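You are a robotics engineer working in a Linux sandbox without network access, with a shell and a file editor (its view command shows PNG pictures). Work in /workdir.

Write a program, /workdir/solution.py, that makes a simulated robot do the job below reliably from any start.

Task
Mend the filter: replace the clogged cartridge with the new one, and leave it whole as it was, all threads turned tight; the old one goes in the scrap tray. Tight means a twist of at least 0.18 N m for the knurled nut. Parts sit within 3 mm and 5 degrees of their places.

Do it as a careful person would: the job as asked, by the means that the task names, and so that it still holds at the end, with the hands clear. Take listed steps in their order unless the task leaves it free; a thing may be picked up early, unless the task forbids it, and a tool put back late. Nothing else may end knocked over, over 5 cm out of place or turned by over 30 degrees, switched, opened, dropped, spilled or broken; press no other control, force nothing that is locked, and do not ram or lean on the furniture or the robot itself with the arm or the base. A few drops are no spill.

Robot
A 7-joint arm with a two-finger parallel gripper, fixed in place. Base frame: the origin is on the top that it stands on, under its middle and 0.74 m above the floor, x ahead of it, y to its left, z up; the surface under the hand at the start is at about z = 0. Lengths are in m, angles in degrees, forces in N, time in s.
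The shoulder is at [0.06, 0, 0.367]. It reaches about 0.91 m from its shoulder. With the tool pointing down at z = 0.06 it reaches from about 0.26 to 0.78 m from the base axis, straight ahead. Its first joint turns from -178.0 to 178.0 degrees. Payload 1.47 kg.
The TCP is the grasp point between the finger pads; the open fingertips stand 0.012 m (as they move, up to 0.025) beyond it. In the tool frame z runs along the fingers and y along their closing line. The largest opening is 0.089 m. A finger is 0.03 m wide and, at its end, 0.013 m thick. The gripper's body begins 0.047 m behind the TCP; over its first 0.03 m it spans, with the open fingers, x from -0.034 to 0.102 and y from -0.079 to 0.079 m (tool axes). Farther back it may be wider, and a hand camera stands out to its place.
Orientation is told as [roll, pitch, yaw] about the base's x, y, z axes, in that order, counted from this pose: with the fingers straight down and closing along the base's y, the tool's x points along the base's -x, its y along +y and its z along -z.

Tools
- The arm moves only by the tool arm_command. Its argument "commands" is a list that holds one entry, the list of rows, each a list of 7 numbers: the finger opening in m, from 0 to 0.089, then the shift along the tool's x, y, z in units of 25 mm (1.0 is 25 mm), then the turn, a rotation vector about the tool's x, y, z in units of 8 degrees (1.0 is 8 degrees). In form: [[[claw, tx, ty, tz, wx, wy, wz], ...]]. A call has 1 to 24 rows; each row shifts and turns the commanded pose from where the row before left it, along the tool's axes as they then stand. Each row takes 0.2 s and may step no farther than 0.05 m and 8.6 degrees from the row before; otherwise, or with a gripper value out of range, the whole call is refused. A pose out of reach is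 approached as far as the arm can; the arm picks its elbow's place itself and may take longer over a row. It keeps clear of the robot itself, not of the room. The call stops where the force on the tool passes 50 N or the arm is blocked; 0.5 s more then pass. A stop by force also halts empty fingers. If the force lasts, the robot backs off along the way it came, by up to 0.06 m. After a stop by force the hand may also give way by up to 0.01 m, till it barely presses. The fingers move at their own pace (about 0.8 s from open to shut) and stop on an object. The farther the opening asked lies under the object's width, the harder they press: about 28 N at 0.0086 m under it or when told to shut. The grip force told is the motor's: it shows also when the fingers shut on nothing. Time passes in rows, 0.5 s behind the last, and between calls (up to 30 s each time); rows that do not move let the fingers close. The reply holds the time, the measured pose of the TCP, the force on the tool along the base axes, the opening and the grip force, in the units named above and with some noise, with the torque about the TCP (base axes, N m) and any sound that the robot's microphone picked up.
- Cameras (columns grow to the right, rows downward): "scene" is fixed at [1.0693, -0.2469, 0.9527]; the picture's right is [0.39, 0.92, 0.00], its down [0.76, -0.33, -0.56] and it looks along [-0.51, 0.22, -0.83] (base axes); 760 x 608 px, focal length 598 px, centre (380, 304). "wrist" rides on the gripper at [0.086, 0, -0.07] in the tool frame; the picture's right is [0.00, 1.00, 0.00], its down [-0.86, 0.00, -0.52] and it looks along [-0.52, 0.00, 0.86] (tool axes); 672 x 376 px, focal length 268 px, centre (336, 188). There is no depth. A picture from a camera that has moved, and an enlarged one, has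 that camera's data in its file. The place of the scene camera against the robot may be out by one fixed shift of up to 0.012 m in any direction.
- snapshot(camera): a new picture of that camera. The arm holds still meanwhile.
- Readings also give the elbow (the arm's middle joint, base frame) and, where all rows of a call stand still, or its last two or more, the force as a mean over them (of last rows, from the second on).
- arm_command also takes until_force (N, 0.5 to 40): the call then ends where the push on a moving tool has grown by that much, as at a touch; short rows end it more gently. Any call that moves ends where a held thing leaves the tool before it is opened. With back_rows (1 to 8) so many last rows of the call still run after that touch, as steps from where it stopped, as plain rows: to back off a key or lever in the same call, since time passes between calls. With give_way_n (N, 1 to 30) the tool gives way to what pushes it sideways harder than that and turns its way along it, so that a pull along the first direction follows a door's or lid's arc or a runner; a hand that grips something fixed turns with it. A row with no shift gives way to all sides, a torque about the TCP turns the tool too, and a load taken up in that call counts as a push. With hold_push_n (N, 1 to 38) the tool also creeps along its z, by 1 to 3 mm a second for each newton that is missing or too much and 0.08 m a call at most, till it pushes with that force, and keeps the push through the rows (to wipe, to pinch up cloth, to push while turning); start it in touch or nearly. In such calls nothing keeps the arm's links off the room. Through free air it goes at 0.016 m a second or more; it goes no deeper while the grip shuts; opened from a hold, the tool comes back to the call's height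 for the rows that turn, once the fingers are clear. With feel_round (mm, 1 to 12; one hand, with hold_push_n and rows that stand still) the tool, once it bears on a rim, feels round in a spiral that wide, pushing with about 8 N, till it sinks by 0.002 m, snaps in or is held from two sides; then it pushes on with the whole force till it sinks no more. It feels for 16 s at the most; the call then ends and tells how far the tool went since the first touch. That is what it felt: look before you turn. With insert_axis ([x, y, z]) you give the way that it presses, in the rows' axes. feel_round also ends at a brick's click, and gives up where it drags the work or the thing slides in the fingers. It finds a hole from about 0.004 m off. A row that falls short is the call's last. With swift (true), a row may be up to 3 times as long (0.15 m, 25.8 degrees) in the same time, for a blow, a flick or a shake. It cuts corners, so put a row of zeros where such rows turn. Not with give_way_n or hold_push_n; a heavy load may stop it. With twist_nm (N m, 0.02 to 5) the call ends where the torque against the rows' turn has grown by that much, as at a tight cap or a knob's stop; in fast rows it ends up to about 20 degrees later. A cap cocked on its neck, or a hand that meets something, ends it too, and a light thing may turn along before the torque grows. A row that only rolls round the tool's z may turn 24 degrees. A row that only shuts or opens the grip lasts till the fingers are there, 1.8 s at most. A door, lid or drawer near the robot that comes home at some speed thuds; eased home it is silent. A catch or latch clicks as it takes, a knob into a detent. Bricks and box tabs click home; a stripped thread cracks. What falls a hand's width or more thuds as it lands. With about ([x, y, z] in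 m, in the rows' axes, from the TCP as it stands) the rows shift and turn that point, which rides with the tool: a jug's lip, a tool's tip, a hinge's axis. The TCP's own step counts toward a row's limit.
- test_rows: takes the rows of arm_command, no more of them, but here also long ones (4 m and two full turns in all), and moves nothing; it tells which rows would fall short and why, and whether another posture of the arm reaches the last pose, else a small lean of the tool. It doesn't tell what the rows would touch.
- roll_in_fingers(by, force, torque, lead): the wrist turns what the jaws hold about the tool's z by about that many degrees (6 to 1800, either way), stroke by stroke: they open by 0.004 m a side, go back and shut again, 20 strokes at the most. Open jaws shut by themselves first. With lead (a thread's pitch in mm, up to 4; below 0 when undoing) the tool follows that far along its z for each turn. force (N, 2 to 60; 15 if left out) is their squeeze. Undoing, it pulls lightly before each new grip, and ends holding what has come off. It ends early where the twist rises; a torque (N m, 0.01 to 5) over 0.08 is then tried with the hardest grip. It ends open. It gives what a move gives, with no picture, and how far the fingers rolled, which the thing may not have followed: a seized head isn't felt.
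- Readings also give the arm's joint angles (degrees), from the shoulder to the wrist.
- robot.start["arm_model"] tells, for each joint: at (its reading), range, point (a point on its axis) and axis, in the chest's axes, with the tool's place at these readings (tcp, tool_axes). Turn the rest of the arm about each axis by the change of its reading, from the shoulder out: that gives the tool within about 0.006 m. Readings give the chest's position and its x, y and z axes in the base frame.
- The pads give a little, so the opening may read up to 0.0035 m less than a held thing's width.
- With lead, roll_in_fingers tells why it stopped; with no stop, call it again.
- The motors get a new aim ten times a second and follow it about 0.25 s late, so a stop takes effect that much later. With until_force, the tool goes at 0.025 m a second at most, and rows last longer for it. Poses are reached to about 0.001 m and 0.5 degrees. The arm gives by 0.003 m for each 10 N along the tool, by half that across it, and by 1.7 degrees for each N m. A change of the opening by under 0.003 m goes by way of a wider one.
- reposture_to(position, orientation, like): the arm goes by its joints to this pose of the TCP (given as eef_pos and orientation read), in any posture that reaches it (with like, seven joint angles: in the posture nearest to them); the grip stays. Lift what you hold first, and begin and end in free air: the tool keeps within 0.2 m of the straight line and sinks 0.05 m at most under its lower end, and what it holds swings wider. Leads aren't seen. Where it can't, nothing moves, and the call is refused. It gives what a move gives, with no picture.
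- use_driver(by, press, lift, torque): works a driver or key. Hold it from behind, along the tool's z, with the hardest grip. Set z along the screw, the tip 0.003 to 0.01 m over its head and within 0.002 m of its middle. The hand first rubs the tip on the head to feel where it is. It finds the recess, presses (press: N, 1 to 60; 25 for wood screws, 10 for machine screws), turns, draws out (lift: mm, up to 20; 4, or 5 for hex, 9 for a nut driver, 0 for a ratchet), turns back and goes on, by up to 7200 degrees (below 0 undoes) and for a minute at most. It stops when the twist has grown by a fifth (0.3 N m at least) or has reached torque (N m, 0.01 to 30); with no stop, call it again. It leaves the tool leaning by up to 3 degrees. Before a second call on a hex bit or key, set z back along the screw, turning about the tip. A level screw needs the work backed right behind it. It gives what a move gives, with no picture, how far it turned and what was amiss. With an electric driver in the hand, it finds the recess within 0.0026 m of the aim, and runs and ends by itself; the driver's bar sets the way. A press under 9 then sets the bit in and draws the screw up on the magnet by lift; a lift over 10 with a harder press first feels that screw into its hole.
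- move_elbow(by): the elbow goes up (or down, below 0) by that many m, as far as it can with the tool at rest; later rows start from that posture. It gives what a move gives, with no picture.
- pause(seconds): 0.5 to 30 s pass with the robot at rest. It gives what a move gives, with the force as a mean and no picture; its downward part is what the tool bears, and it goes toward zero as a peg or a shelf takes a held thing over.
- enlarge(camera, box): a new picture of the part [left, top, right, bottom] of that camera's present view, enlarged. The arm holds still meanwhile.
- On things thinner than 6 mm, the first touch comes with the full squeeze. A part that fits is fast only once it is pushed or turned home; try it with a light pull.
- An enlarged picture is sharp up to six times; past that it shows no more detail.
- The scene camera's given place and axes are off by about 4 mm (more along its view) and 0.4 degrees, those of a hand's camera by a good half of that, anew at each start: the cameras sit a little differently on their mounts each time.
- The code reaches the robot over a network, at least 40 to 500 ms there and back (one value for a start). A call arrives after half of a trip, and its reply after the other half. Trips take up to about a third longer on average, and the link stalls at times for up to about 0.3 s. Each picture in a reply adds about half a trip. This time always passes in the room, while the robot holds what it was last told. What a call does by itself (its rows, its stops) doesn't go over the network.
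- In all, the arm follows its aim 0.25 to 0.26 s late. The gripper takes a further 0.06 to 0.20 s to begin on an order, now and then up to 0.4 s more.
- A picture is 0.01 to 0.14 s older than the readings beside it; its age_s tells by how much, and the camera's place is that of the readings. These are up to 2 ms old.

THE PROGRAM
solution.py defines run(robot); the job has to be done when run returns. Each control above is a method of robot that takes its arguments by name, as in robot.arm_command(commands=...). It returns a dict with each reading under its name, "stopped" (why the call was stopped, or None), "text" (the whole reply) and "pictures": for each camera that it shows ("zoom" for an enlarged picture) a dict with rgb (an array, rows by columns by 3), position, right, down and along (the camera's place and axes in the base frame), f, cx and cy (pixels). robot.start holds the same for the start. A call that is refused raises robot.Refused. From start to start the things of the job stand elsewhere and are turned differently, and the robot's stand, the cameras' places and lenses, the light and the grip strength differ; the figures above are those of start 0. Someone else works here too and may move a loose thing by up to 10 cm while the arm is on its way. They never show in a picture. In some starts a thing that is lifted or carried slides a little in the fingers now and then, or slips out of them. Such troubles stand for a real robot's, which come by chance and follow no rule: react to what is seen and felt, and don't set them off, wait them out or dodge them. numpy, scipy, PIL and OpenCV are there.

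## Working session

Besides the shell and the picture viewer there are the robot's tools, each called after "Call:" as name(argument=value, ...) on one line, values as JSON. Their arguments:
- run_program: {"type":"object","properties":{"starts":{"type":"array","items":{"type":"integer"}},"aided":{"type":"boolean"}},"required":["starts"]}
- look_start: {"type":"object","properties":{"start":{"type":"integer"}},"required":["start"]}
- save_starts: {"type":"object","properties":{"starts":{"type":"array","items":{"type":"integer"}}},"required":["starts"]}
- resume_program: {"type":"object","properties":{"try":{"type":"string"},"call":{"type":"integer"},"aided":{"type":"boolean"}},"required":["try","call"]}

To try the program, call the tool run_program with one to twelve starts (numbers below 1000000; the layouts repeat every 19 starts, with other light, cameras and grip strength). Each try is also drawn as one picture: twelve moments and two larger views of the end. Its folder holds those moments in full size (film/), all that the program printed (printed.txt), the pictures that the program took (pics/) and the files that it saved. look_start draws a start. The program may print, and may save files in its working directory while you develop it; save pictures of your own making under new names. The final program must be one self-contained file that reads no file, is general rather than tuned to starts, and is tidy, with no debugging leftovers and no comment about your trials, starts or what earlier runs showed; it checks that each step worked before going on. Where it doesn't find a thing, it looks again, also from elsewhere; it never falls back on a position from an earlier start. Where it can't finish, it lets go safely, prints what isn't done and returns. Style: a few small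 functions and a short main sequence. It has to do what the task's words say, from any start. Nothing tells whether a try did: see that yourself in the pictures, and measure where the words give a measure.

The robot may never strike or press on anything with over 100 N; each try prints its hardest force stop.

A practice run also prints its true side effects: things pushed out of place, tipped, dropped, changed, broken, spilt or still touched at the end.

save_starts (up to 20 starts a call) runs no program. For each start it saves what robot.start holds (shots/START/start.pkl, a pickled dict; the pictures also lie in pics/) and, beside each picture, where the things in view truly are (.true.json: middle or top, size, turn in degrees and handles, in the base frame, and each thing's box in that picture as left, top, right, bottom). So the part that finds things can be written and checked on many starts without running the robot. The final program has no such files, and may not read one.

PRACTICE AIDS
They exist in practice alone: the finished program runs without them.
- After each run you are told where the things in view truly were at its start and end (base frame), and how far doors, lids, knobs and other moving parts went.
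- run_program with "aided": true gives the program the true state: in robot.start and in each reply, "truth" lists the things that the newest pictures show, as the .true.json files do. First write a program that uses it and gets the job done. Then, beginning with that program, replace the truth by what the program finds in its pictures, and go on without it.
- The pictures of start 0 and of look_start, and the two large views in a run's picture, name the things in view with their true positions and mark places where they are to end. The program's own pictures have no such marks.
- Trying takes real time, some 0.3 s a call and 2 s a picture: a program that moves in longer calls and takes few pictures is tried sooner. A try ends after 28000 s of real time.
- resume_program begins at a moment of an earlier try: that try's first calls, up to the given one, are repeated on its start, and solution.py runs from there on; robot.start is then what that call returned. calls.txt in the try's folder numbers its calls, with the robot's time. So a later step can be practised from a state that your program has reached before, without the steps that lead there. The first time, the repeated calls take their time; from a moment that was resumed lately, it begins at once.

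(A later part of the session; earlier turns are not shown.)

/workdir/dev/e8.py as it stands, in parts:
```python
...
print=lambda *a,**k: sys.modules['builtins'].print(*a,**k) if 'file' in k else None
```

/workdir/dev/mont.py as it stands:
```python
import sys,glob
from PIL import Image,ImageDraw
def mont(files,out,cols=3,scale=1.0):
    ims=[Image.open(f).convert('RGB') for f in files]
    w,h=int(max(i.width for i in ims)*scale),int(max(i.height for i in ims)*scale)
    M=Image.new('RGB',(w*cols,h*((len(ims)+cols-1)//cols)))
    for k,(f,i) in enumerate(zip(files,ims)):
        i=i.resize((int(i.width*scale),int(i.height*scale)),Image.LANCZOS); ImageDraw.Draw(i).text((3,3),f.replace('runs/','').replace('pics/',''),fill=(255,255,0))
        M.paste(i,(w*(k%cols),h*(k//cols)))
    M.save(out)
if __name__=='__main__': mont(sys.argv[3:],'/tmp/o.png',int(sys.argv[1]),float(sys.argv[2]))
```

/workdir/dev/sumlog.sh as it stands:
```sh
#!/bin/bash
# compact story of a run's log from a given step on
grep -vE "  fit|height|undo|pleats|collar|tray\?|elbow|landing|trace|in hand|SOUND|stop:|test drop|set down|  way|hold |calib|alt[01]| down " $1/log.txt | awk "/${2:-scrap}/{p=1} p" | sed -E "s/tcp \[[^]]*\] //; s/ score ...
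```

Call:
run_program(starts=[57,58,59,60], aided=true)

```text
start 57: the program ran to its end; ended at 3425 s after 1611 calls; force stops 1, the hardest at 50 N; side effects: pf old was dropped, not set down; pf nut was dropped, not set down; pf hood was dropped, not set down; picture: runs/031_start57/film.png
truly, at the start (base frame, m): new cartridge middle [0.699, -0.058, 0.035], turned -28.0 degrees; filter hood middle [0.55, 0.02, 0.09], turned 0.0 degrees; knurled nut middle [0.486, 0.02, 0.133], turned 0.0 degrees; knurled nut middle [0.614, 0.02, 0.133], turned 0.0 degrees; clogged cartridge middle [0.55, 0.02, 0.065], turned 0.0 degrees; scrap tray top [0.847, -0.001, 0.004], turned 14.0 degrees
truly, at the end (base frame, m): new cartridge middle [0.551, 0.02, 0.065], turned -46.0 degrees; filter hood middle [0.324, 0.051, 0.038], turned 31.0 degrees; knurled nut middle [0.48, 0.168, 0.008], turned -40.0 degrees; knurled nut middle [0.577, 0.124, 0.008], turned 42.0 degrees; clogged cartridge middle [0.497, 0.117, 0.024], turned -158.0 degrees; scrap tray top [0.854, -0.019, 0.004], turned 23.0 degrees; scrap tray middle [0.854, -0.019, 0.018], turned 23.0 degrees
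FAILED scrap_the_clogged_cartridge the clogged cartridge does not get to its place
FAILED put_the_hood_on the hood does not get to its place
FAILED nuts the nut does not get to its place

start 58: the program ran to its end; ended at 3873 s after 1604 calls; force stops 2, the hardest at 61 N; side effects: pf old was dropped, not set down; pf nut was dropped, not set down; pf hood was dropped, not set down; pf nut was dropped, not set down; picture: runs/031_start58/film.png
truly, at the start (base frame, m): new cartridge middle [0.321, 0.238, 0.035], turned 0.0 degrees; filter hood middle [0.41, 0.368, 0.09], turned 45.0 degrees; knurled nut middle [0.365, 0.322, 0.133], turned 45.0 degrees; knurled nut middle [0.455, 0.413, 0.133], turned 45.0 degrees; clogged cartridge middle [0.41, 0.368, 0.065], turned 45.0 degrees; scrap tray top [0.51, 0.54, 0.004], turned 55.0 degrees; scrap tray middle [0.51, 0.54, 0.018], turned 55.0 degrees
truly, at the end (base frame, m): new cartridge middle [0.41, 0.369, 0.065], turned 38.0 degrees; filter hood middle [0.071, 0.292, 0.038], turned -41.0 degrees; knurled nut middle [0.365, 0.322, 0.139], turned -159.0 degrees; knurled nut middle [0.455, 0.413, 0.139], turned 141.0 degrees; clogged cartridge middle [0.38, 0.44, 0.038], turned 10.0 degrees; scrap tray top [0.51, 0.54, 0.004], turned 55.0 degrees; scrap tray middle [0.51, 0.54, 0.018], turned 55.0 degrees
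FAILED scrap_the_clogged_cartridge the clogged cartridge is not to be seen
FAILED put_the_hood_on the hood is not to be seen

start 59: the program ran to its end; ended at 3134 s after 1326 calls; force stops 0; side effects: none; picture: runs/031_start59/film.png
truly, at the start (base frame, m): new cartridge middle [0.731, 0.273, 0.035], turned 35.0 degrees; filter hood middle [0.55, 0.28, 0.09], turned -180.0 degrees; knurled nut middle [0.614, 0.28, 0.133], turned -180.0 degrees; knurled nut middle [0.486, 0.28, 0.133], turned -180.0 degrees; clogged cartridge middle [0.55, 0.28, 0.065], turned -180.0 degrees; scrap tray top [0.288, 0.32, 0.004], turned 165.0 degrees
truly, at the end (base frame, m): new cartridge middle [0.551, 0.28, 0.065], turned 148.0 degrees; filter hood middle [0.19, 0.215, 0.038], turned -118.0 degrees; knurled nut middle [0.203, 0.042, 0.008], turned -118.0 degrees; knurled nut middle [0.347, 0.192, 0.008], turned 73.0 degrees; clogged cartridge middle [0.288, 0.322, 0.039], turned -125.0 degrees; scrap tray top [0.289, 0.325, 0.004], turned 165.0 degrees; scrap tray middle [0.289, 0.325, 0.018], turned 165.0 degrees
FAILED put_the_hood_on the hood does not get to its place
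FAILED nuts the nut does not get to its place

start 60: the program ran to its end; ended at 2324 s after 919 calls; force stops 1, the hardest at 56 N; side effects: pf hood is still touched; picture: runs/031_start60/film.png
truly, at the start (base frame, m): new cartridge middle [0.303, 0.066, 0.035], turned 38.0 degrees; filter hood middle [0.45, 0.02, 0.09], turned 0.0 degrees; knurled nut middle [0.386, 0.02, 0.133], turned 0.0 degrees; knurled nut middle [0.514, 0.02, 0.133], turned 0.0 degrees; clogged cartridge middle [0.45, 0.02, 0.065], turned 0.0 degrees; scrap tray top [0.635, 0.057, 0.004], turned 0.0 degrees; leaflet middle [0.274, 0.371, 0.133], turned 4.0 degrees; scrap tray middle [0.635, 0.057, 0.018], turned 0.0 degrees
truly, at the end (base frame, m): new cartridge middle [0.451, 0.02, 0.065], turned 56.0 degrees; filter hood middle [0.175, 0.063, 0.056], turned -32.0 degrees; knurled nut middle [0.612, 0.192, 0.008], turned 154.0 degrees; knurled nut middle [0.529, 0.271, 0.008], turned 161.0 degrees; clogged cartridge middle [0.639, 0.056, 0.039], turned 6.0 degrees; leaflet middle [0.274, 0.371, 0.133], turned 4.0 degrees; scrap tray middle [0.635, 0.057, 0.018], turned 0.0 degrees
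FAILED put_the_hood_on the hood is not to be seen
FAILED nuts the nut does not get to its place
```

```bash
cd /workdir; bash dev/sumlog.sh runs/031_start57 scrap 150 | grep -v "guess" | head -70
```

```text
 692.9 ===== scrap_the_clogged_cartridge
 703.3 found clogged [0.5502 0.0204 0.065] tilt 0
 703.3    truth clogged true [('new', [0.699, -0.058, 0.035], -28.0, 0), ('clo', [0.55, 0.02, 0.065], 0.0, 0)]
 714.9 pick clogged lean 0 turn -2.277 tilt 0
 742.5 !! DROP clogged 0.2201 0.04
 745.7 DROPPED {('clo', (0.46, 0.112, 0.025), 90)}
 790.7 found clogged [0.4604 0.1127 0.0256] tilt 90
 790.7    truth clogged true [('new', [0.699, -0.058, 0.035], -28.0, 0), ('clo', [0.46, 0.112, 0.025], 172.0, 90)]
 814.0 pick clogged lean 70 turn 61.86 tilt 90
 827.2 MET [0.4661 0.1483 0.1006] [0.4675 0.149 0.109] {'until_force': 6} [22 25 4 123 -23 48 -39]
 827.2 !! RETRY the hand met something on its way [0.4675 0.149 0.109]
 840.1 found clogged [0.4605 0.1125 0.0252] tilt 90
 840.1    truth clogged true [('new', [0.699, -0.058, 0.035], -28.0, 0), ('clo', [0.46, 0.112, 0.025], 172.0, 90)]
 860.6 pick clogged lean 60 turn 61.88 tilt 90
 875.9 MET [0.4658 0.1502 0.099] [0.4648 0.1509 0.1132] {'until_force': 6} [25 28 6 119 -32 57 -28]
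 875.9 !! RETRY the hand met something on its way [0.4648 0.1509 0.1132]
 889.0 found clogged [0.4604 0.1125 0.025] tilt 90
 889.0    truth clogged true [('new', [0.699, -0.058, 0.035], -28.0, 0), ('clo', [0.46, 0.112, 0.025], 172.0, 90)]
 909.5 pick clogged lean 60 turn 61.88 tilt 90
 925.0 MET [0.4658 0.1502 0.0989] [0.4655 0.15 0.1125] {'until_force': 6} [30 28 0 119 -28 57 -31]
 925.0 !! RETRY the hand met something on its way [0.4655 0.15 0.1125]
 937.9 found clogged [0.4606 0.1126 0.0259] tilt 90
 937.9    truth clogged true [('new', [0.699, -0.058, 0.035], -28.0, 0), ('clo', [0.46, 0.112, 0.025], 172.0, 90)]
 961.1 pick clogged lean 60 turn -109.3 tilt 90
 971.7 MET [0.455 0.0749 0.0997] [0.4567 0.0771 0.104] {'until_force': 6} [10 16 -7 142 68 33 39]
 971.7 !! RETRY the hand met something on its way [0.4567 0.0771 0.104]
 985.8 found clogged [0.4605 0.1126 0.0256] tilt 90
 985.8    truth clogged true [('new', [0.699, -0.058, 0.035], -28.0, 0), ('clo', [0.46, 0.112, 0.025], 172.0, 90)]
1006.4 pick clogged lean 60 turn 61.9 tilt 90
1016.9 MET [0.4665 0.1502 0.0994] [0.4662 0.1493 0.1104] {'until_force': 6} [28 29 2 117 -27 59 -34]
1016.9 !! RETRY the hand met something on its way [0.4662 0.1493 0.1104]
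1030.0 found clogged [0.4604 0.1128 0.025] tilt 90
1030.0    truth clogged true [('new', [0.699, -0.058, 0.035], -28.0, 0), ('clo', [0.46, 0.112, 0.025], 172.0, 90)]
1050.5 pick clogged lean 90 turn 61.87 tilt 90
1063.2 MET [0.4652 0.1434 0.101] [0.4672 0.1432 0.1058] {'until_force': 6} [23 18 -4 136 4 27 -65]
1063.2 !! RETRY the hand met something on its way [0.4672 0.1432 0.1058]
1075.7 found clogged [0.4605 0.1126 0.0253] tilt 90
1075.7    truth clogged true [('new', [0.699, -0.058, 0.035], -28.0, 0), ('clo', [0.46, 0.112, 0.025], 172.0, 90)]
1098.8 pick clogged lean 60 turn -109.3 tilt 90
1109.2 MET [0.4549 0.0749 0.0992] [0.4555 0.077 0.1066] {'until_force': 6} [10 16 -8 142 66 35 40]
1109.2 !! RETRY the hand met something on its way [0.4555 0.077 0.1066]
1123.5 found clogged [0.4606 0.1126 0.025] tilt 90
1123.5    truth clogged true [('new', [0.699, -0.058, 0.035], -28.0, 0), ('clo', [0.46, 0.112, 0.025], 172.0, 90)]
1144.2 pick clogged lean -45 turn -118.1 tilt 90
1159.6 MET [0.4662 0.1524 0.0963] [0.4676 0.1526 0.1139] {'until_force': 6} [33 38 3 106 -34 75 155]
1159.6 !! RETRY the hand met something on its way [0.4676 0.1526 0.1139]
1174.3 found clogged [0.4606 0.1127 0.0259] tilt 90
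1174.3    truth clogged true [('new', [0.699, -0.058, 0.035], -28.0, 0), ('clo', [0.46, 0.112, 0.025], 172.0, 90)]
1196.3 pick clogged lean -85 turn -118.1 tilt 90
1212.3 MET [0.4646 0.1448 0.1018] [0.4657 0.1437 0.1093] {'until_force': 6} [16 18 5 136 -14 28 131]
1212.3 !! RETRY the hand met something on its way [0.4657 0.1437 0.1093]
1226.4 found clogged [0.4606 0.1127 0.0261] tilt 90
1226.4    truth clogged true [('new', [0.699, -0.058, 0.035], -28.0, 0), ('clo', [0.46, 0.112, 0.025], 172.0, 90)]
1247.0 pick clogged lean 60 turn 61.84 tilt 90
1257.0 MET [0.4657 0.1504 0.0999] [0.4664 0.1499 0.1136] {'until_force': 6} [29 27 2 119 -30 56 -29]
1257.0 !! RETRY the hand met something on its way [0.4664 0.1499 0.1136]
1269.9 found clogged [0.4605 0.1127 0.0255] tilt 90
1269.9    truth clogged true [('new', [0.699, -0.058, 0.035], -28.0, 0), ('clo', [0.46, 0.112, 0.025], 172.0, 90)]
1290.5 pick clogged lean 90 turn 61.87 tilt 90
1303.3 MET [0.4651 0.1434 0.1015] [0.4637 0.143 0.1062] {'until_force': 6} [24 18 -4 137 4 26 -66]
1303.3 !! RETRY the hand met something on its way [0.4637 0.143 0.1062]
1315.8 found clogged [0.4604 0.1126 0.0253] tilt 90
1315.8    truth clogged true [('new', [0.699, -0.058, 0.035], -28.0, 0), ('clo', [0.46, 0.112, 0.025], 172.0, 90)]
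1338.8 pick clogged lean 60 turn -109.3 tilt 90
1349.3 MET [0.4545 0.075 0.0992] [0.454 0.076 0.1061] {'until_force': 6} [10 15 -8 143 69 33 38]
1349.3 !! RETRY the hand met something on its way [0.454 0.076 0.1061]
1363.6 found clogged [0.4606 0.1126 0.0254] tilt 90
1363.6    truth clogged true [('new', [0.699, -0.058, 0.035], -28.0, 0), ('clo', [0.46, 0.112, 0.025], 172.0, 90)]
1384.2 pick clogged lean -45 turn -118.1 tilt 90
1399.9 MET [0.4667 0.1524 0.0967] [0.466 0.1518 0.112] {'until_force': 6} [34 38 2 106 -32 74 152]
```

View /workdir/runs/031_start57/film.png

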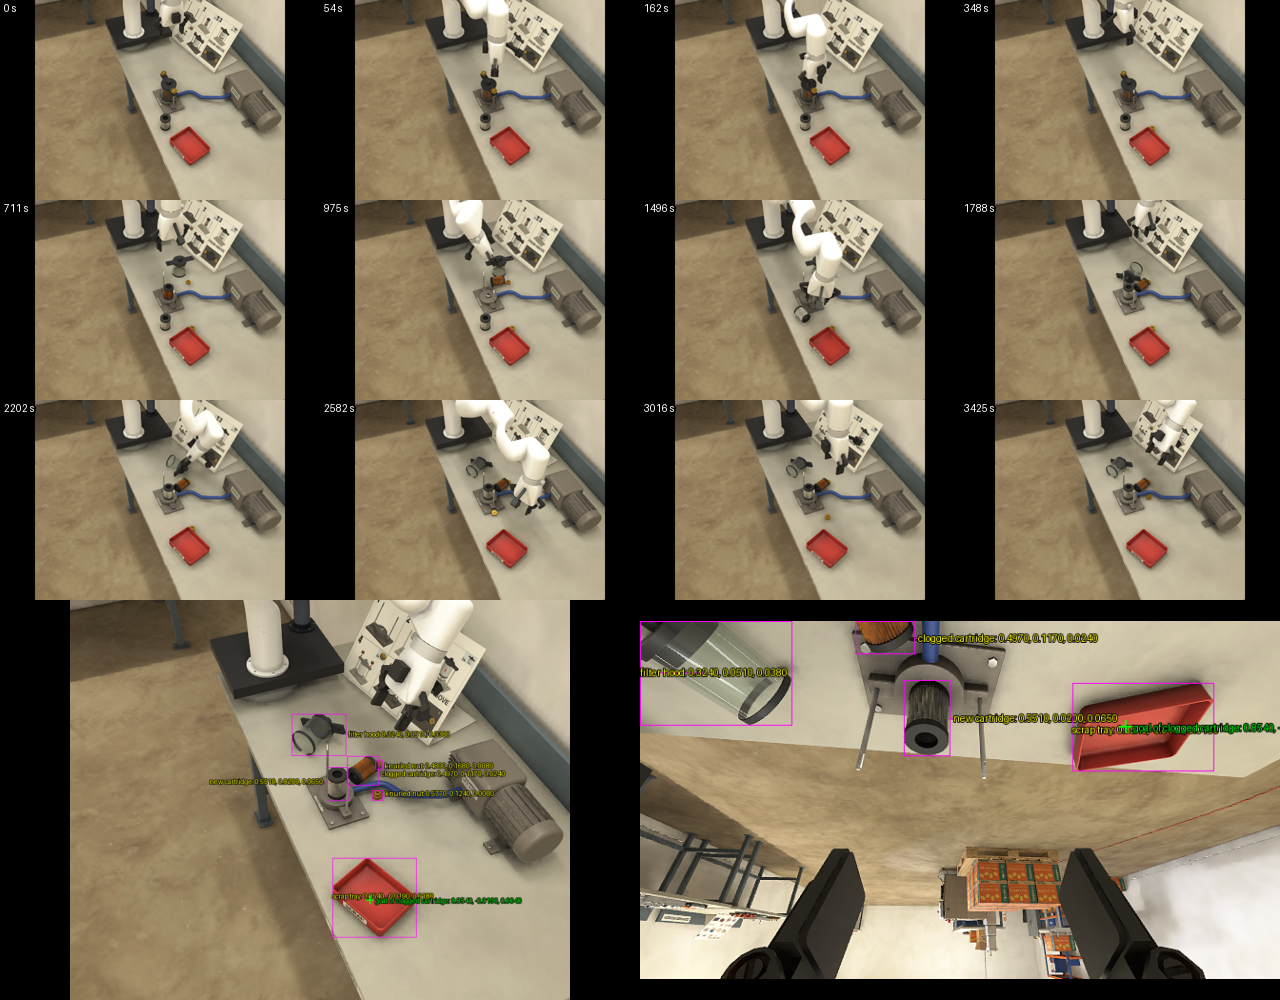

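```bash
cd /workdir && f(){ bash dev/sumlog.sh runs/031_start$1 "$2" 140 | grep -v "guess" | sed -E "s/\{'until_force': ([0-9]+)\}/uf\1/" | grep -v "RETRY the hand met"; }; f 57 put_the_hood_on | grep -v truth | head -24; echo ...; f 57 "===== nuts" | grep -v truth | head -22;  grep -h "stop:" runs/031_start*/log.txt | grep -i "50 N\|force" | cut -c1-200 | head
```

```text
1731.6 ===== put_the_hood_on
1743.4 found hood [0.3827 0.1559 0.0476] tilt 0
1756.4 pick hood lean 0 turn -27.63 tilt 0
1782.2 !! DROP hood 0.2746 0
1785.4 DROPPED {('fil', (0.41, 0.096, 0.038), 89)}
1854.3 found hood [0.4034 0.1062 0.038] tilt 90
1870.5 pick hood lean 60 turn -64.86 tilt 90
1885.5 MET [0.4423 0.043 0.0828] [0.4428 0.0428 0.1081] uf6 [-10 19 2 137 50 46 -2]
1902.1 found hood [0.4033 0.1062 0.038] tilt 90
1918.4 pick hood lean 60 turn -64.87 tilt 90
1933.3 MET [0.4422 0.0434 0.0827] [0.4449 0.0425 0.1078] uf6 [-10 19 2 137 50 45 -1]
1950.1 found hood [0.4035 0.1062 0.038] tilt 90
1966.2 pick hood lean 60 turn -64.81 tilt 90
1981.2 MET [0.4423 0.0433 0.0826] [0.4435 0.0436 0.108] uf6 [-10 19 2 138 50 46 -2]
1997.8 found hood [0.4033 0.106 0.038] tilt 90
2014.0 pick hood lean 60 turn -64.81 tilt 90
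2029.0 MET [0.4423 0.0434 0.0826] [0.4431 0.0429 0.1074] uf6 [-10 18 2 138 50 45 -2]
2045.3 found hood [0.4033 0.1062 0.038] tilt 90
2061.0 pick hood lean 80 turn -64.83 tilt 90
2092.0 place hood [0.3898 0.1786 0.038] tilt 90 turn 0
2130.3 found hood [0.3497 0.156 0.0479] tilt 90
2146.9 pick hood lean 60 turn 0.1949 tilt 90
2158.0 !! RETRY the hood is no longer where it was seen [0.4155 0.193 0.1228]
2174.0 found hood [0.3494 0.1562 0.0491] tilt 90
...
2516.5 ===== nuts
2534.4 found nut [0.7635 0.0541 0.008] tilt 0
2547.1 pick nut lean 5 turn -68.07 tilt 0
2576.2 !! DROP nut 0.1791 0.04
2579.6 DROPPED {('knu', (0.647, 0.013, 0.012), 160), ('knu', (0.48, 0.168, 0.008), 0)}
2620.9 found nut [0.6468 0.0131 0.0124] tilt 180
2634.8 pick nut lean 160 turn -21.28 tilt 180
2670.9 place nut [0.7099 0.0405 0.0135] tilt 105 turn -79.33
2710.2 found nut [0.7122 0.0309 0.0088] tilt 180
2724.4 pick nut lean 150 turn 102.3 tilt 180
2754.7 BADGRIP nut 0
2754.7 !! RETRY the fingers did not get the nut [0.7098 0.0382 0.0309]
2799.1 found nut [0.72 -0.06 0.0091] tilt 180
2812.1 pick nut lean 150 turn 115.2 tilt 180
2834.2 !! RETRY the nut slipped out of the fingers [0.7163 -0.0523 0.0662]
2851.9 found nut [0.7188 -0.0594 0.0091] tilt 180
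2864.8 pick nut lean 155 turn 81.1 tilt 180
2894.0 place nut [0.7086 0.0403 0.0135] tilt 105 turn -89.32
2935.0 found nut [0.7096 0.0532 0.014] tilt 90
2947.9 pick nut lean 60 turn -88.34 tilt 90
2975.4 place nut [0.6965 0.058 0.0191] tilt 15 turn -79.82
3011.6 found nut [0.6957 0.0621 0.0084] tilt 0
1349.3 stop: stopped in row 22: the force on the tool passed its limit at 50 N (the readings are from a [0.454, 0.076, 0.1061] [-0.2, 1.1, 0.5]
 304.0 stop: the force on the tool passed its limit at 61 N (the readings are from after the stop); the [0.4419, 0.4282, 0.1677] [0.9, 0.2, 0.4]
 547.2 stop: the force on the tool passed its limit at 60 N (the readings are from after the stop); the [0.3265, 0.3173, 0.1571] [0.1, 0.6, -0.2]
 264.3 stop: the force on the tool passed its limit at 56 N (the readings are from after the stop); the [0.5015, 0.0533, 0.1746] [-0.1, -1.2, 1.7]
```

```bash
cd /workdir && f(){ bash dev/sumlog.sh runs/031_start$1 "$2" 140 | grep -v "guess" | sed -E "s/\{'until_force': ([0-9]+)\}/uf\1/" | grep -v "RETRY the hand met"; }; f 59 put_the_hood_on | grep -v truth | head -30; echo ======60;  f 60 put_the_hood_on | grep -v truth | head -20; echo =====58; f 58 scrap | grep -v truth | head -40
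```

```text
1482.3 ===== put_the_hood_on
1494.7 found hood [0.3242 0.1212 0.0475] tilt 0
1509.5 pick hood lean 0 turn -0.4193 tilt 0
1546.6 !! DROP hood 0.2372 0.06
1550.8 DROPPED {('fil', (0.19, 0.215, 0.038), 89)}
1627.0 found hood [0.2014 0.2097 0.0383] tilt 90
1647.0 pick hood lean 60 turn 85.67 tilt 90
1661.3 short [0.1343 0.2422 0.1119] [0.1336 0.2433 0.1309] [96 -6 -4 164 -49 42 -15]
1662.4 short [0.1343 0.2422 0.1119] [0.1337 0.2429 0.1308] [96 -6 -4 164 -49 42 -15]
1663.5 short [0.1343 0.2422 0.1119] [0.1337 0.2429 0.1308] [96 -6 -4 164 -49 42 -15]
1663.5 !! RETRY the arm does not get to its goal [0.1337 0.2429 0.1308]
1681.5 found hood [0.2016 0.2099 0.0383] tilt 90
1700.7 pick hood lean 60 turn 85.72 tilt 90
1712.3 short [0.1344 0.2424 0.112] [0.1354 0.2448 0.131] [84 -6 7 164 -48 41 -16]
1713.4 short [0.1344 0.2424 0.112] [0.1353 0.2446 0.131] [84 -6 7 164 -48 41 -16]
1714.5 short [0.1344 0.2424 0.112] [0.1354 0.2446 0.131] [84 -6 7 164 -48 41 -16]
1714.5 !! RETRY the arm does not get to its goal [0.1354 0.2446 0.131]
1732.3 found hood [0.2016 0.2098 0.0384] tilt 90
1750.4 pick hood lean 60 turn 85.72 tilt 90
1758.0 short [0.1345 0.2423 0.2] [0.1356 0.2366 0.2015] [94 -25 2 166 -36 56 -30]
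1763.4 short [0.1345 0.2423 0.1121] [0.1337 0.2486 0.1303] [88 -6 3 164 -49 41 -15]
1764.4 short [0.1345 0.2423 0.1121] [0.1337 0.2484 0.1302] [88 -6 3 164 -49 41 -15]
1765.5 short [0.1345 0.2423 0.1121] [0.1337 0.2484 0.1302] [88 -6 3 164 -49 41 -15]
1765.5 !! RETRY the arm does not get to its goal [0.1337 0.2484 0.1302]
1783.6 found hood [0.2016 0.2099 0.038] tilt 90
1802.9 pick hood lean 90 turn 85.76 tilt 90
1812.4 short [0.1405 0.2389 0.1138] [0.1405 0.2402 0.1241] [67 -16 7 180 2 8 -80]
1813.5 short [0.1405 0.2389 0.1138] [0.1406 0.2402 0.1243] [67 -16 7 180 2 8 -80]
1814.5 short [0.1405 0.2389 0.1138] [0.1406 0.2402 0.1242] [67 -16 7 180 2 8 -80]
1814.5 !! RETRY the arm does not get to its goal [0.1406 0.2402 0.1242]
======60
1237.7 ===== put_the_hood_on
1249.3 found hood [0.313 0.1798 0.0475] tilt 0
1263.4 pick hood lean 0 turn 9.958 tilt 0
1285.9 !! DROP hood 0.2508 0.06
1289.6 DROPPED {('fil', (0.175, 0.07, 0.058), 155)}
1642.3 FAILED put_the_hood_on the hood is not to be seen
1649.6 ===== nuts
1658.2 found nut [0.3839 0.1809 0.0086] tilt 0
1673.9 pick nut lean 0 turn -81.16 tilt 0
1707.8 !! DROP nut 0.1565 0.02
1711.5 DROPPED {('knu', (0.612, 0.192, 0.008), 0), ('knu', (0.529, 0.271, 0.008), 180)}
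1762.3 found nut [0.5291 0.2709 0.0089] tilt 180
1775.5 pick nut lean 150 turn -100 tilt 180
1791.8 MET [0.5318 0.2635 0.0613] [0.5311 0.2627 0.0785] uf6 [25 39 -5 109 51 45 50]
1808.0 found nut [0.5291 0.2711 0.0095] tilt 180
1822.0 pick nut lean 150 turn -120 tilt 180
1837.5 MET [0.5291 0.263 0.0613] [0.5285 0.2629 0.0781] uf6 [26 35 -3 117 65 32 56]
1854.1 found nut [0.5291 0.2711 0.0092] tilt 180
1868.2 pick nut lean 155 turn -80.03 tilt 180
1877.5 MET [0.5334 0.266 0.0913] [0.5339 0.2661 0.141] uf6 [23 34 -3 102 31 56 50]
=====58
 846.4 ===== scrap_the_clogged_cartridge
 856.4 found clogged [0.411 0.3677 0.0665] tilt 0
 867.3 pick clogged lean 0 turn -1.349 tilt 0
 898.1 !! DROP clogged 0.1807 0.04
 901.4 DROPPED {('clo', (0.38, 0.44, 0.038), 119)}
1123.4 FAILED scrap_the_clogged_the clogged is not to be seen
1126.5 ===== put_the_new_cartridge_in
1156.3 found new [0.3219 0.2383 0.0359] tilt 0
1168.7 pick new lean 0 turn 58.58 tilt 0
1195.8 !! DROP new 0.2382 0
1199.1 DROPPED {('new', (0.25, 0.231, 0.025), 90)}
1244.2 found new [0.2509 0.2307 0.0263] tilt 90
1256.7 pick new lean 70 turn -38.55 tilt 90
1291.4 place new [0.219 0.5173 0.0741] tilt 15 turn 99.06
1330.0 found new [0.2397 0.5151 0.0368] tilt 0
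1342.9 pick new lean 0 turn -24.76 tilt 0
1376.7 !! DROP new 0.2103 0.06
1379.9 DROPPED {('new', (0.177, 0.442, 0.025), 90)}
1423.3 found new [0.1777 0.4415 0.0258] tilt 90
1434.6 pick new lean 60 turn -19.04 tilt 90
1467.6 short [0.2 0.4753 0.0761] [0.1996 0.4735 0.0698] [67 49 3 89 8 71 10]
1472.5 place new [0.1976 0.5464 0.0741] tilt 15 turn 59.2
1506.8 found new [0.2112 0.5346 0.0369] tilt 0
1519.1 pick new lean 5 turn -43.76 tilt 0
1571.7 touch new 0.0539 [-0.2717 0.845]
1588.4 found new [0.4111 0.3683 0.0658] tilt 0
1588.4 ===== put_the_hood_on
1650.4 found hood [0.1724 0.3581 0.0475] tilt 0
1661.5 pick hood lean 0 turn -4.893 tilt 0
1687.9 !! DROP hood 0.2335 0
1691.1 DROPPED {('fil', (0.136, 0.305, 0.06), 0)}
1800.2 found hood [0.137 0.3046 0.0475] tilt 0
1812.8 pick hood lean 0 turn -22.22 tilt 0
1845.4 !! DROP hood 0.2443 0.02
1848.7 DROPPED {('fil', (0.077, 0.277, 0.038), 89)}
1960.6 found hood [0.0885 0.2826 0.038] tilt 90
1976.0 pick hood lean 70 turn 116.4 tilt 90
1978.9 short [0.0243 0.249 0.3597] [0.0274 0.26 0.3614] [114 -42 -2 147 -18 80 -87]
1979.8 short [0.0243 0.249 0.3597] [0.0275 0.26 0.3613] [114 -42 -2 147 -18 80 -87]
1980.6 short [0.0243 0.249 0.3597] [0.0275 0.26 0.3613] [114 -42 -2 147 -18 80 -87]
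```

```bash
cd /workdir && grep -h -B4 -A5 "passed its limit" runs/031_start58/log.txt runs/031_start60/log.txt | cut -c1-170; grep -h elbow runs/031_start*/log.txt | python3 -c "
import sys,re,numpy as np
D=[]
for l in sys.stdin:
    a=[np.array(list(map(float,x.split()))) for x in re.findall(r'\[([^]]*)\]',l)]
    D.append((abs(a[2]-a[0]).max(),abs(a[2]-a[1]).max(),l.strip()))
d=np.array([x[:2] for x in D]); print(len(d),np.histogram(d[:,0],[0,2,15,30,45,60,90,400])[0],np.histogram(d[:,1],[0,2,15,30,45,60,90,400])[0])
for x in sorted(D)[-12:]: print(x[2])
"
```

```text
 249.0 height [-0.0341 -0.0678 4.278] 0.9796
 296.5 undo -620 it has come off its thread and is still held [-0.448 -0.3116 22.8] [('fil', 0.09, 45.0, 0), ('knu', 0.144, 163.0, 0)]
 300.0   way019 nut room 0.0294 0.033 r 0.4791 J [0 19 10] strain 0.0011 (507, 23, 1)
 300.0 place nut [0.24 0.444 0.016] tilt 0 turn -10
 304.0 stop: the force on the tool passed its limit at 61 N (the readings are from after the stop); the [0.4419, 0.4282, 0.1677] [0.9, 0.2, 0.4]
 304.0   elbow [2 42 55 100 -39 60 -166] [46 42 0 100 0 50 170] [21 32 30 107 -22 42 -31]
 309.5   elbow [36 14 33 125 -11 44 18] [68 14 0 125 0 43 9] [63 12 5 125 -2 43 11]
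 309.5 landing 341 0
 322.0 set down nut 0.0001
 329.3 guess nut [0.24 0.444 0.016] tilt 0 score None
--
 456.3   elbow [-28 24 76 131 -33 47 -176] [47 24 0 131 0 41 160] [59 6 -12 133 1 41 159]
 459.6   fit023 nut 1 [0.0012 -0.0107 1.633] tilt 0.0 share 1.00
 459.6 height [0.0012 -0.0107 1.633] 1
 538.6 undo -990  [-0.8092 0.0689 16.1] [('fil', 0.09, 45.0, 0), ('knu', 0.138, -19.0, 0)]
 547.2 stop: the force on the tool passed its limit at 60 N (the readings are from after the stop); the [0.3265, 0.3173, 0.1571] [0.1, 0.6, -0.2]
 547.2   elbow [-28 25 76 131 -34 47 -175] [47 25 0 131 0 41 160] [41 12 9 133 -4 44 87]
 548.9   fit024 nut 1 [-0.0328 -0.0285 3.71] tilt 0.0 share 0.98
 548.9 height [-0.0328 -0.0285 3.71] 0.9796
 635.0 undo -894  [-1.109 -0.0311 19] [('fil', 0.09, 45.0, 0), ('knu', 0.139, 164.0, 0)]
 639.5   elbow [6 8 41 132 -7 42 -39] [46 8 0 132 0 41 -44] [38 6 9 132 0 41 -44]
--
 169.2   elbow [-68 26 74 128 -34 50 -175] [3 26 0 128 0 42 160] [14 8 -12 130 2 42 158]
 172.6   fit017 nut 1 [-0.0541 -0.0384 1.917] tilt 0.0 share 0.98
 172.6 height [-0.0541 -0.0384 1.917] 0.9796
 254.2 undo -990  [-0.7046 0.2867 16.9] [('fil', 0.09, 0.0, 0), ('knu', 0.138, -54.0, 0)]
 264.3 stop: the force on the tool passed its limit at 56 N (the readings are from after the stop); the [0.5015, 0.0533, 0.1746] [-0.1, -1.2, 1.7]
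 264.3   elbow [-68 26 73 128 -34 49 -176] [3 26 0 128 -0 42 160] [7 13 -2 128 6 46 116]
 267.1   fit018 nut 1 [-0.0041 0.0045 5.381] tilt 0.0 share 1.00
 267.1 height [-0.0041 0.0045 5.381] 1
 288.6 undo -270 it has come off its thread and is still held [-0.9046 0.1867 23.1] [('fil', 0.092, 0.0, 4), ('knu', 0.144, 7.0, 0)]
 292.7   way019 nut room 0.0306 0.0276 r 0.3706 J [0 7 90] strain 0.012 (341, 23, 1)
427 [ 10  56 294  47   1   0  19] [ 78 323  14   8   0   1   3]
7.9   elbow [53 -41 -40 130 -25 84 -156] [-1 -41 0 130 0 77 179] [-15 -30 11 132 6 77 173]
619.2   elbow [-22 31 60 116 -35 52 -166] [33 31 0 116 -0 45 170] [49 18 -17 118 7 45 165]
245.6   elbow [2 41 54 99 -38 60 -166] [46 41 0 99 0 52 170] [52 28 -7 101 5 52 167]
324.1   elbow [-8 48 49 85 -39 64 -159] [27 48 0 85 0 56 180] [37 37 -13 87 9 57 174]
169.2   elbow [-68 26 74 128 -34 50 -175] [3 26 0 128 0 42 160] [14 8 -12 130 2 42 158]
454.4   elbow [-79 24 83 135 -34 47 -175] [3 24 0 135 -0 40 160] [13 3 -10 136 0 40 159]
156.7   elbow [4 40 52 100 -36 59 -167] [46 40 0 100 0 51 170] [52 27 -7 102 4 51 168]
456.3   elbow [-28 24 76 131 -33 47 -176] [47 24 0 131 0 41 160] [59 6 -12 133 1 41 159]
255.5   elbow [-37 32 45 106 -28 53 -171] [2 32 0 106 0 48 170] [11 24 -10 107 6 48 166]
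583.4   elbow [-18 28 56 117 -31 51 -169] [34 28 0 117 0 45 170] [36 16 -2 118 -0 45 170]
162.0   elbow [-35 31 42 106 -26 53 -173] [2 31 0 106 0 49 170] [8 24 -6 107 3 49 168]
487.4   elbow [-13 26 50 116 -27 50 -171] [34 26 0 116 0 45 171] [35 17 -2 117 -1 46 171]
```

```bash
cd /workdir && for d in runs/0{19,20,21,22,23,24,27}_start*; do [ -f $d/log.txt ] && awk -v d=${d#runs/} '/=====/{step=$3} / pick |undo/{t0=$1} /RETRY.*slipped/{ln=$0; sub(/.*RETRY the /,"",ln); sub(/ slipped out of the fingers/,"",ln); pend=d" "substr(step,1,14)" dt="int($1-t0)" "ln} /found /{if(pend){f=$0; sub(/.*\[/,"[",f); sub(/ yaw.*/,"",f); print pend" -> "f; pend=""}} END{if(pend) print pend" -> none"}' $d/log.txt; done; ls -d runs/0{19,20,21,22,23,24,27}_start* | wc -l
```

```text
024_start42 put_the_nuts_o dt=30 nut [0.7097 -0.0605 0.0531] -> [0.7114 -0.0513 0.0082] tilt 0
024_start45 take_the_hood_ dt=35 hood [0.2037 -0.325 0.1846] -> [0.2033 -0.3246 0.0475] tilt 0
024_start45 put_the_hood_o dt=23 hood [0.2034 -0.3239 0.2585] -> [0.1882 -0.317 0.0475] tilt 0
024_start47 take_the_nuts_ dt=8 nut [0.7073 0.0727 0.198] -> [0.6925 0.0921 0.0083] tilt 0
027_start46 put_the_nuts_o dt=39 nut [0.1924 0.4065 0.1986] -> [0.0498 0.4322 0.0144] tilt 90
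027_start48 take_the_nuts_ dt=11 nut [0.1672 0.3485 0.1669] -> [0.1614 0.3351 0.0081] tilt 0
027_start50 take_the_nuts_ dt=2 nut [0.3841 0.3414 0.1839] -> [0.385 0.3423 0.139] tilt 0
027_start50 put_the_nuts_o dt=30 nut [0.4099 0.5039 0.1476] -> [0.3596 0.5436 0.0081] tilt 180
027_start52 put_the_hood_o dt=23 hood [0.4231 -0.0847 0.275] -> none
56
```

```bash
cd /workdir && f(){ bash dev/sumlog.sh runs/031_start$1 "$2" 150 | grep -v "guess" | sed -E "s/\{'until_force': ([0-9]+)\}/uf\1/" | grep -v "RETRY the hand met"; }; f 59 "===== nuts" | grep -v truth | head -14; echo; f 57 "^2130" | head -8; awk '$1>2128 && $1<2160' runs/031_start57/log.txt | grep -E "fit|way"; awk '$1>1762 && $1<1792' runs/031_start60/log.txt | grep -E "fit|way"
```

```text
2294.2 ===== nuts
2306.1 found nut [0.3964 0.1325 0.008] tilt 0
2320.8 pick nut lean 0 turn -7.317 tilt 0
2358.8 !! DROP nut 0.1948 0.04
2362.4 DROPPED {('knu', (0.203, 0.042, 0.008), 180), ('knu', (0.347, 0.192, 0.008), 0)}
2415.7 found nut [0.2055 0.0437 0.0161] tilt 124.5
2430.7 pick nut lean -150 turn 18.7 tilt 124.5
2452.3 MET [0.2067 0.0444 0.0232] [0.207 0.0438 0.0279] uf6 [40 18 -14 167 -3 20 -6]
2472.0 found nut [0.2053 0.0437 0.0158] tilt 131
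2487.0 pick nut lean -155 turn 23.73 tilt 131
2503.2 short [0.2064 0.0444 0.09] [0.2091 0.0443 0.0854] [22 -2 -0 171 -11 35 -8]
2518.3 MET [0.2063 0.0435 0.0211] [0.2061 0.0447 0.0276] uf6 [23 17 -3 168 -19 19 -1]
2535.2 found nut [0.2058 0.0439 0.0158] tilt 132.1
2552.8 pick nut lean -160 turn 24.41 tilt 132.1

2130.3 found hood [0.3497 0.156 0.0479] tilt 90
2130.3    truth hood true [('fil', [0.36, 0.162, 0.038], -62.0, 89)]
2146.9 pick hood lean 60 turn 0.1949 tilt 90
2158.0 !! RETRY the hood is no longer where it was seen [0.4155 0.193 0.1228]
2174.0 found hood [0.3494 0.1562 0.0491] tilt 90
2174.0    truth hood true [('fil', [0.36, 0.162, 0.038], -62.0, 89)]
2190.6 pick hood lean 60 turn 0.1439 tilt 90
2201.8 !! RETRY the hood is no longer where it was seen [0.4166 0.1928 0.1223]
2130.3   fit108 hood 2 [1.529 0.2239 10.06] tilt 90.3 share 0.71
2130.3   fit109 hood 2 [1.66 0.0913 9.774] tilt 90.1 share 0.76
2146.9   way110 hood room 0.0228 0.027 r 0.4036 J [2 61 -3] strain 0.0003 (2, 37)
2158.0   fit111 hood 1 [5.528 5.759 -2.819] tilt 90.2 share 0.37
1762.3   fit081 nut 2 [1.225 1.082 -2.145] tilt 3.2 share 0.86
1762.3   fit082 nut 2 [-0.1524 -0.1482 -0.4406] tilt 180.0 share 0.81
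1775.5   way083 nut room 0.0132 -0.009 r 0.5404 J [51 40 48] strain 0.0045 (72, 72)
1788.0   fit084 nut 1 [0.0063 0.0382 0.0929] tilt 180.0 share 0.46
1791.8 !! RETRY the hand met something on its way [0.5311 0.2627 0.0785]
```

```bash
cd /workdir && python3 dev/mont.py 2 0.8 runs/031_start57/fit109_hood.jpg runs/031_start57/fit111_hood.jpg runs/031_start60/fit084_nut.jpg runs/031_start60/fit082_nut.jpg; n=$(awk '$1==2415.7' runs/031_start59/log.txt | grep -o "fit[0-9]*" | tail -1); echo $n; cp /tmp/o.png /tmp/o1.png; python3 dev/mont.py 2 0.7 runs/031_start59/${n}_nut.jpg runs/031_start60/fit083_map.jpg; grep -c . runs/0{19,20,21,22,23}_start*/log.txt | wc -l; grep -h -i "slip\|LOST" runs/0{19,20,21,22,23}_start*/log.txt | cut -c1-100 | head -20
```

```text
fit116
32
 325.5 !! SLIPPED nut [0.3989 0.1262 0.1975]
    raise Slipped(f'the {part.name} slipped out of the fingers')
<run_path>.Slipped: the nut slipped out of the fingers
 626.6 !! SLIPPED hood [0.7053 0.2114 0.1851]
    raise Slipped(f'the {part.name} slipped out of the fingers')
<run_path>.Slipped: the hood slipped out of the fingers
 619.5 !! SLIPPED nut [0.4885 0.2107 0.1996]
    raise Slipped(f'the {part.name} slipped out of the fingers')
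<run_path>.Slipped: the nut slipped out of the fingers
 249.4 !! SLIPPED nut [0.3848 0.3425 0.1981]
    raise Slipped(f'the {part.name} slipped out of the fingers')
<run_path>.Slipped: the nut slipped out of the fingers
 570.5 !! SLIPPED hood [0.2619 -0.5141 0.2929]
    raise Slipped(f'the {part.name} slipped out of the fingers')
<run_path>.Slipped: the hood slipped out of the fingers
 921.5 !! SLIPPED cartridge [0.3033 0.0665 0.1115]
    raise Slipped(f'the {part.name} slipped out of the fingers')
<run_path>.Slipped: the cartridge slipped out of the fingers
 622.1 !! SLIPPED nut [0.3763 0.4952 0.1554]
    raise Slipped(f'the {part.name} slipped out of the fingers')
```

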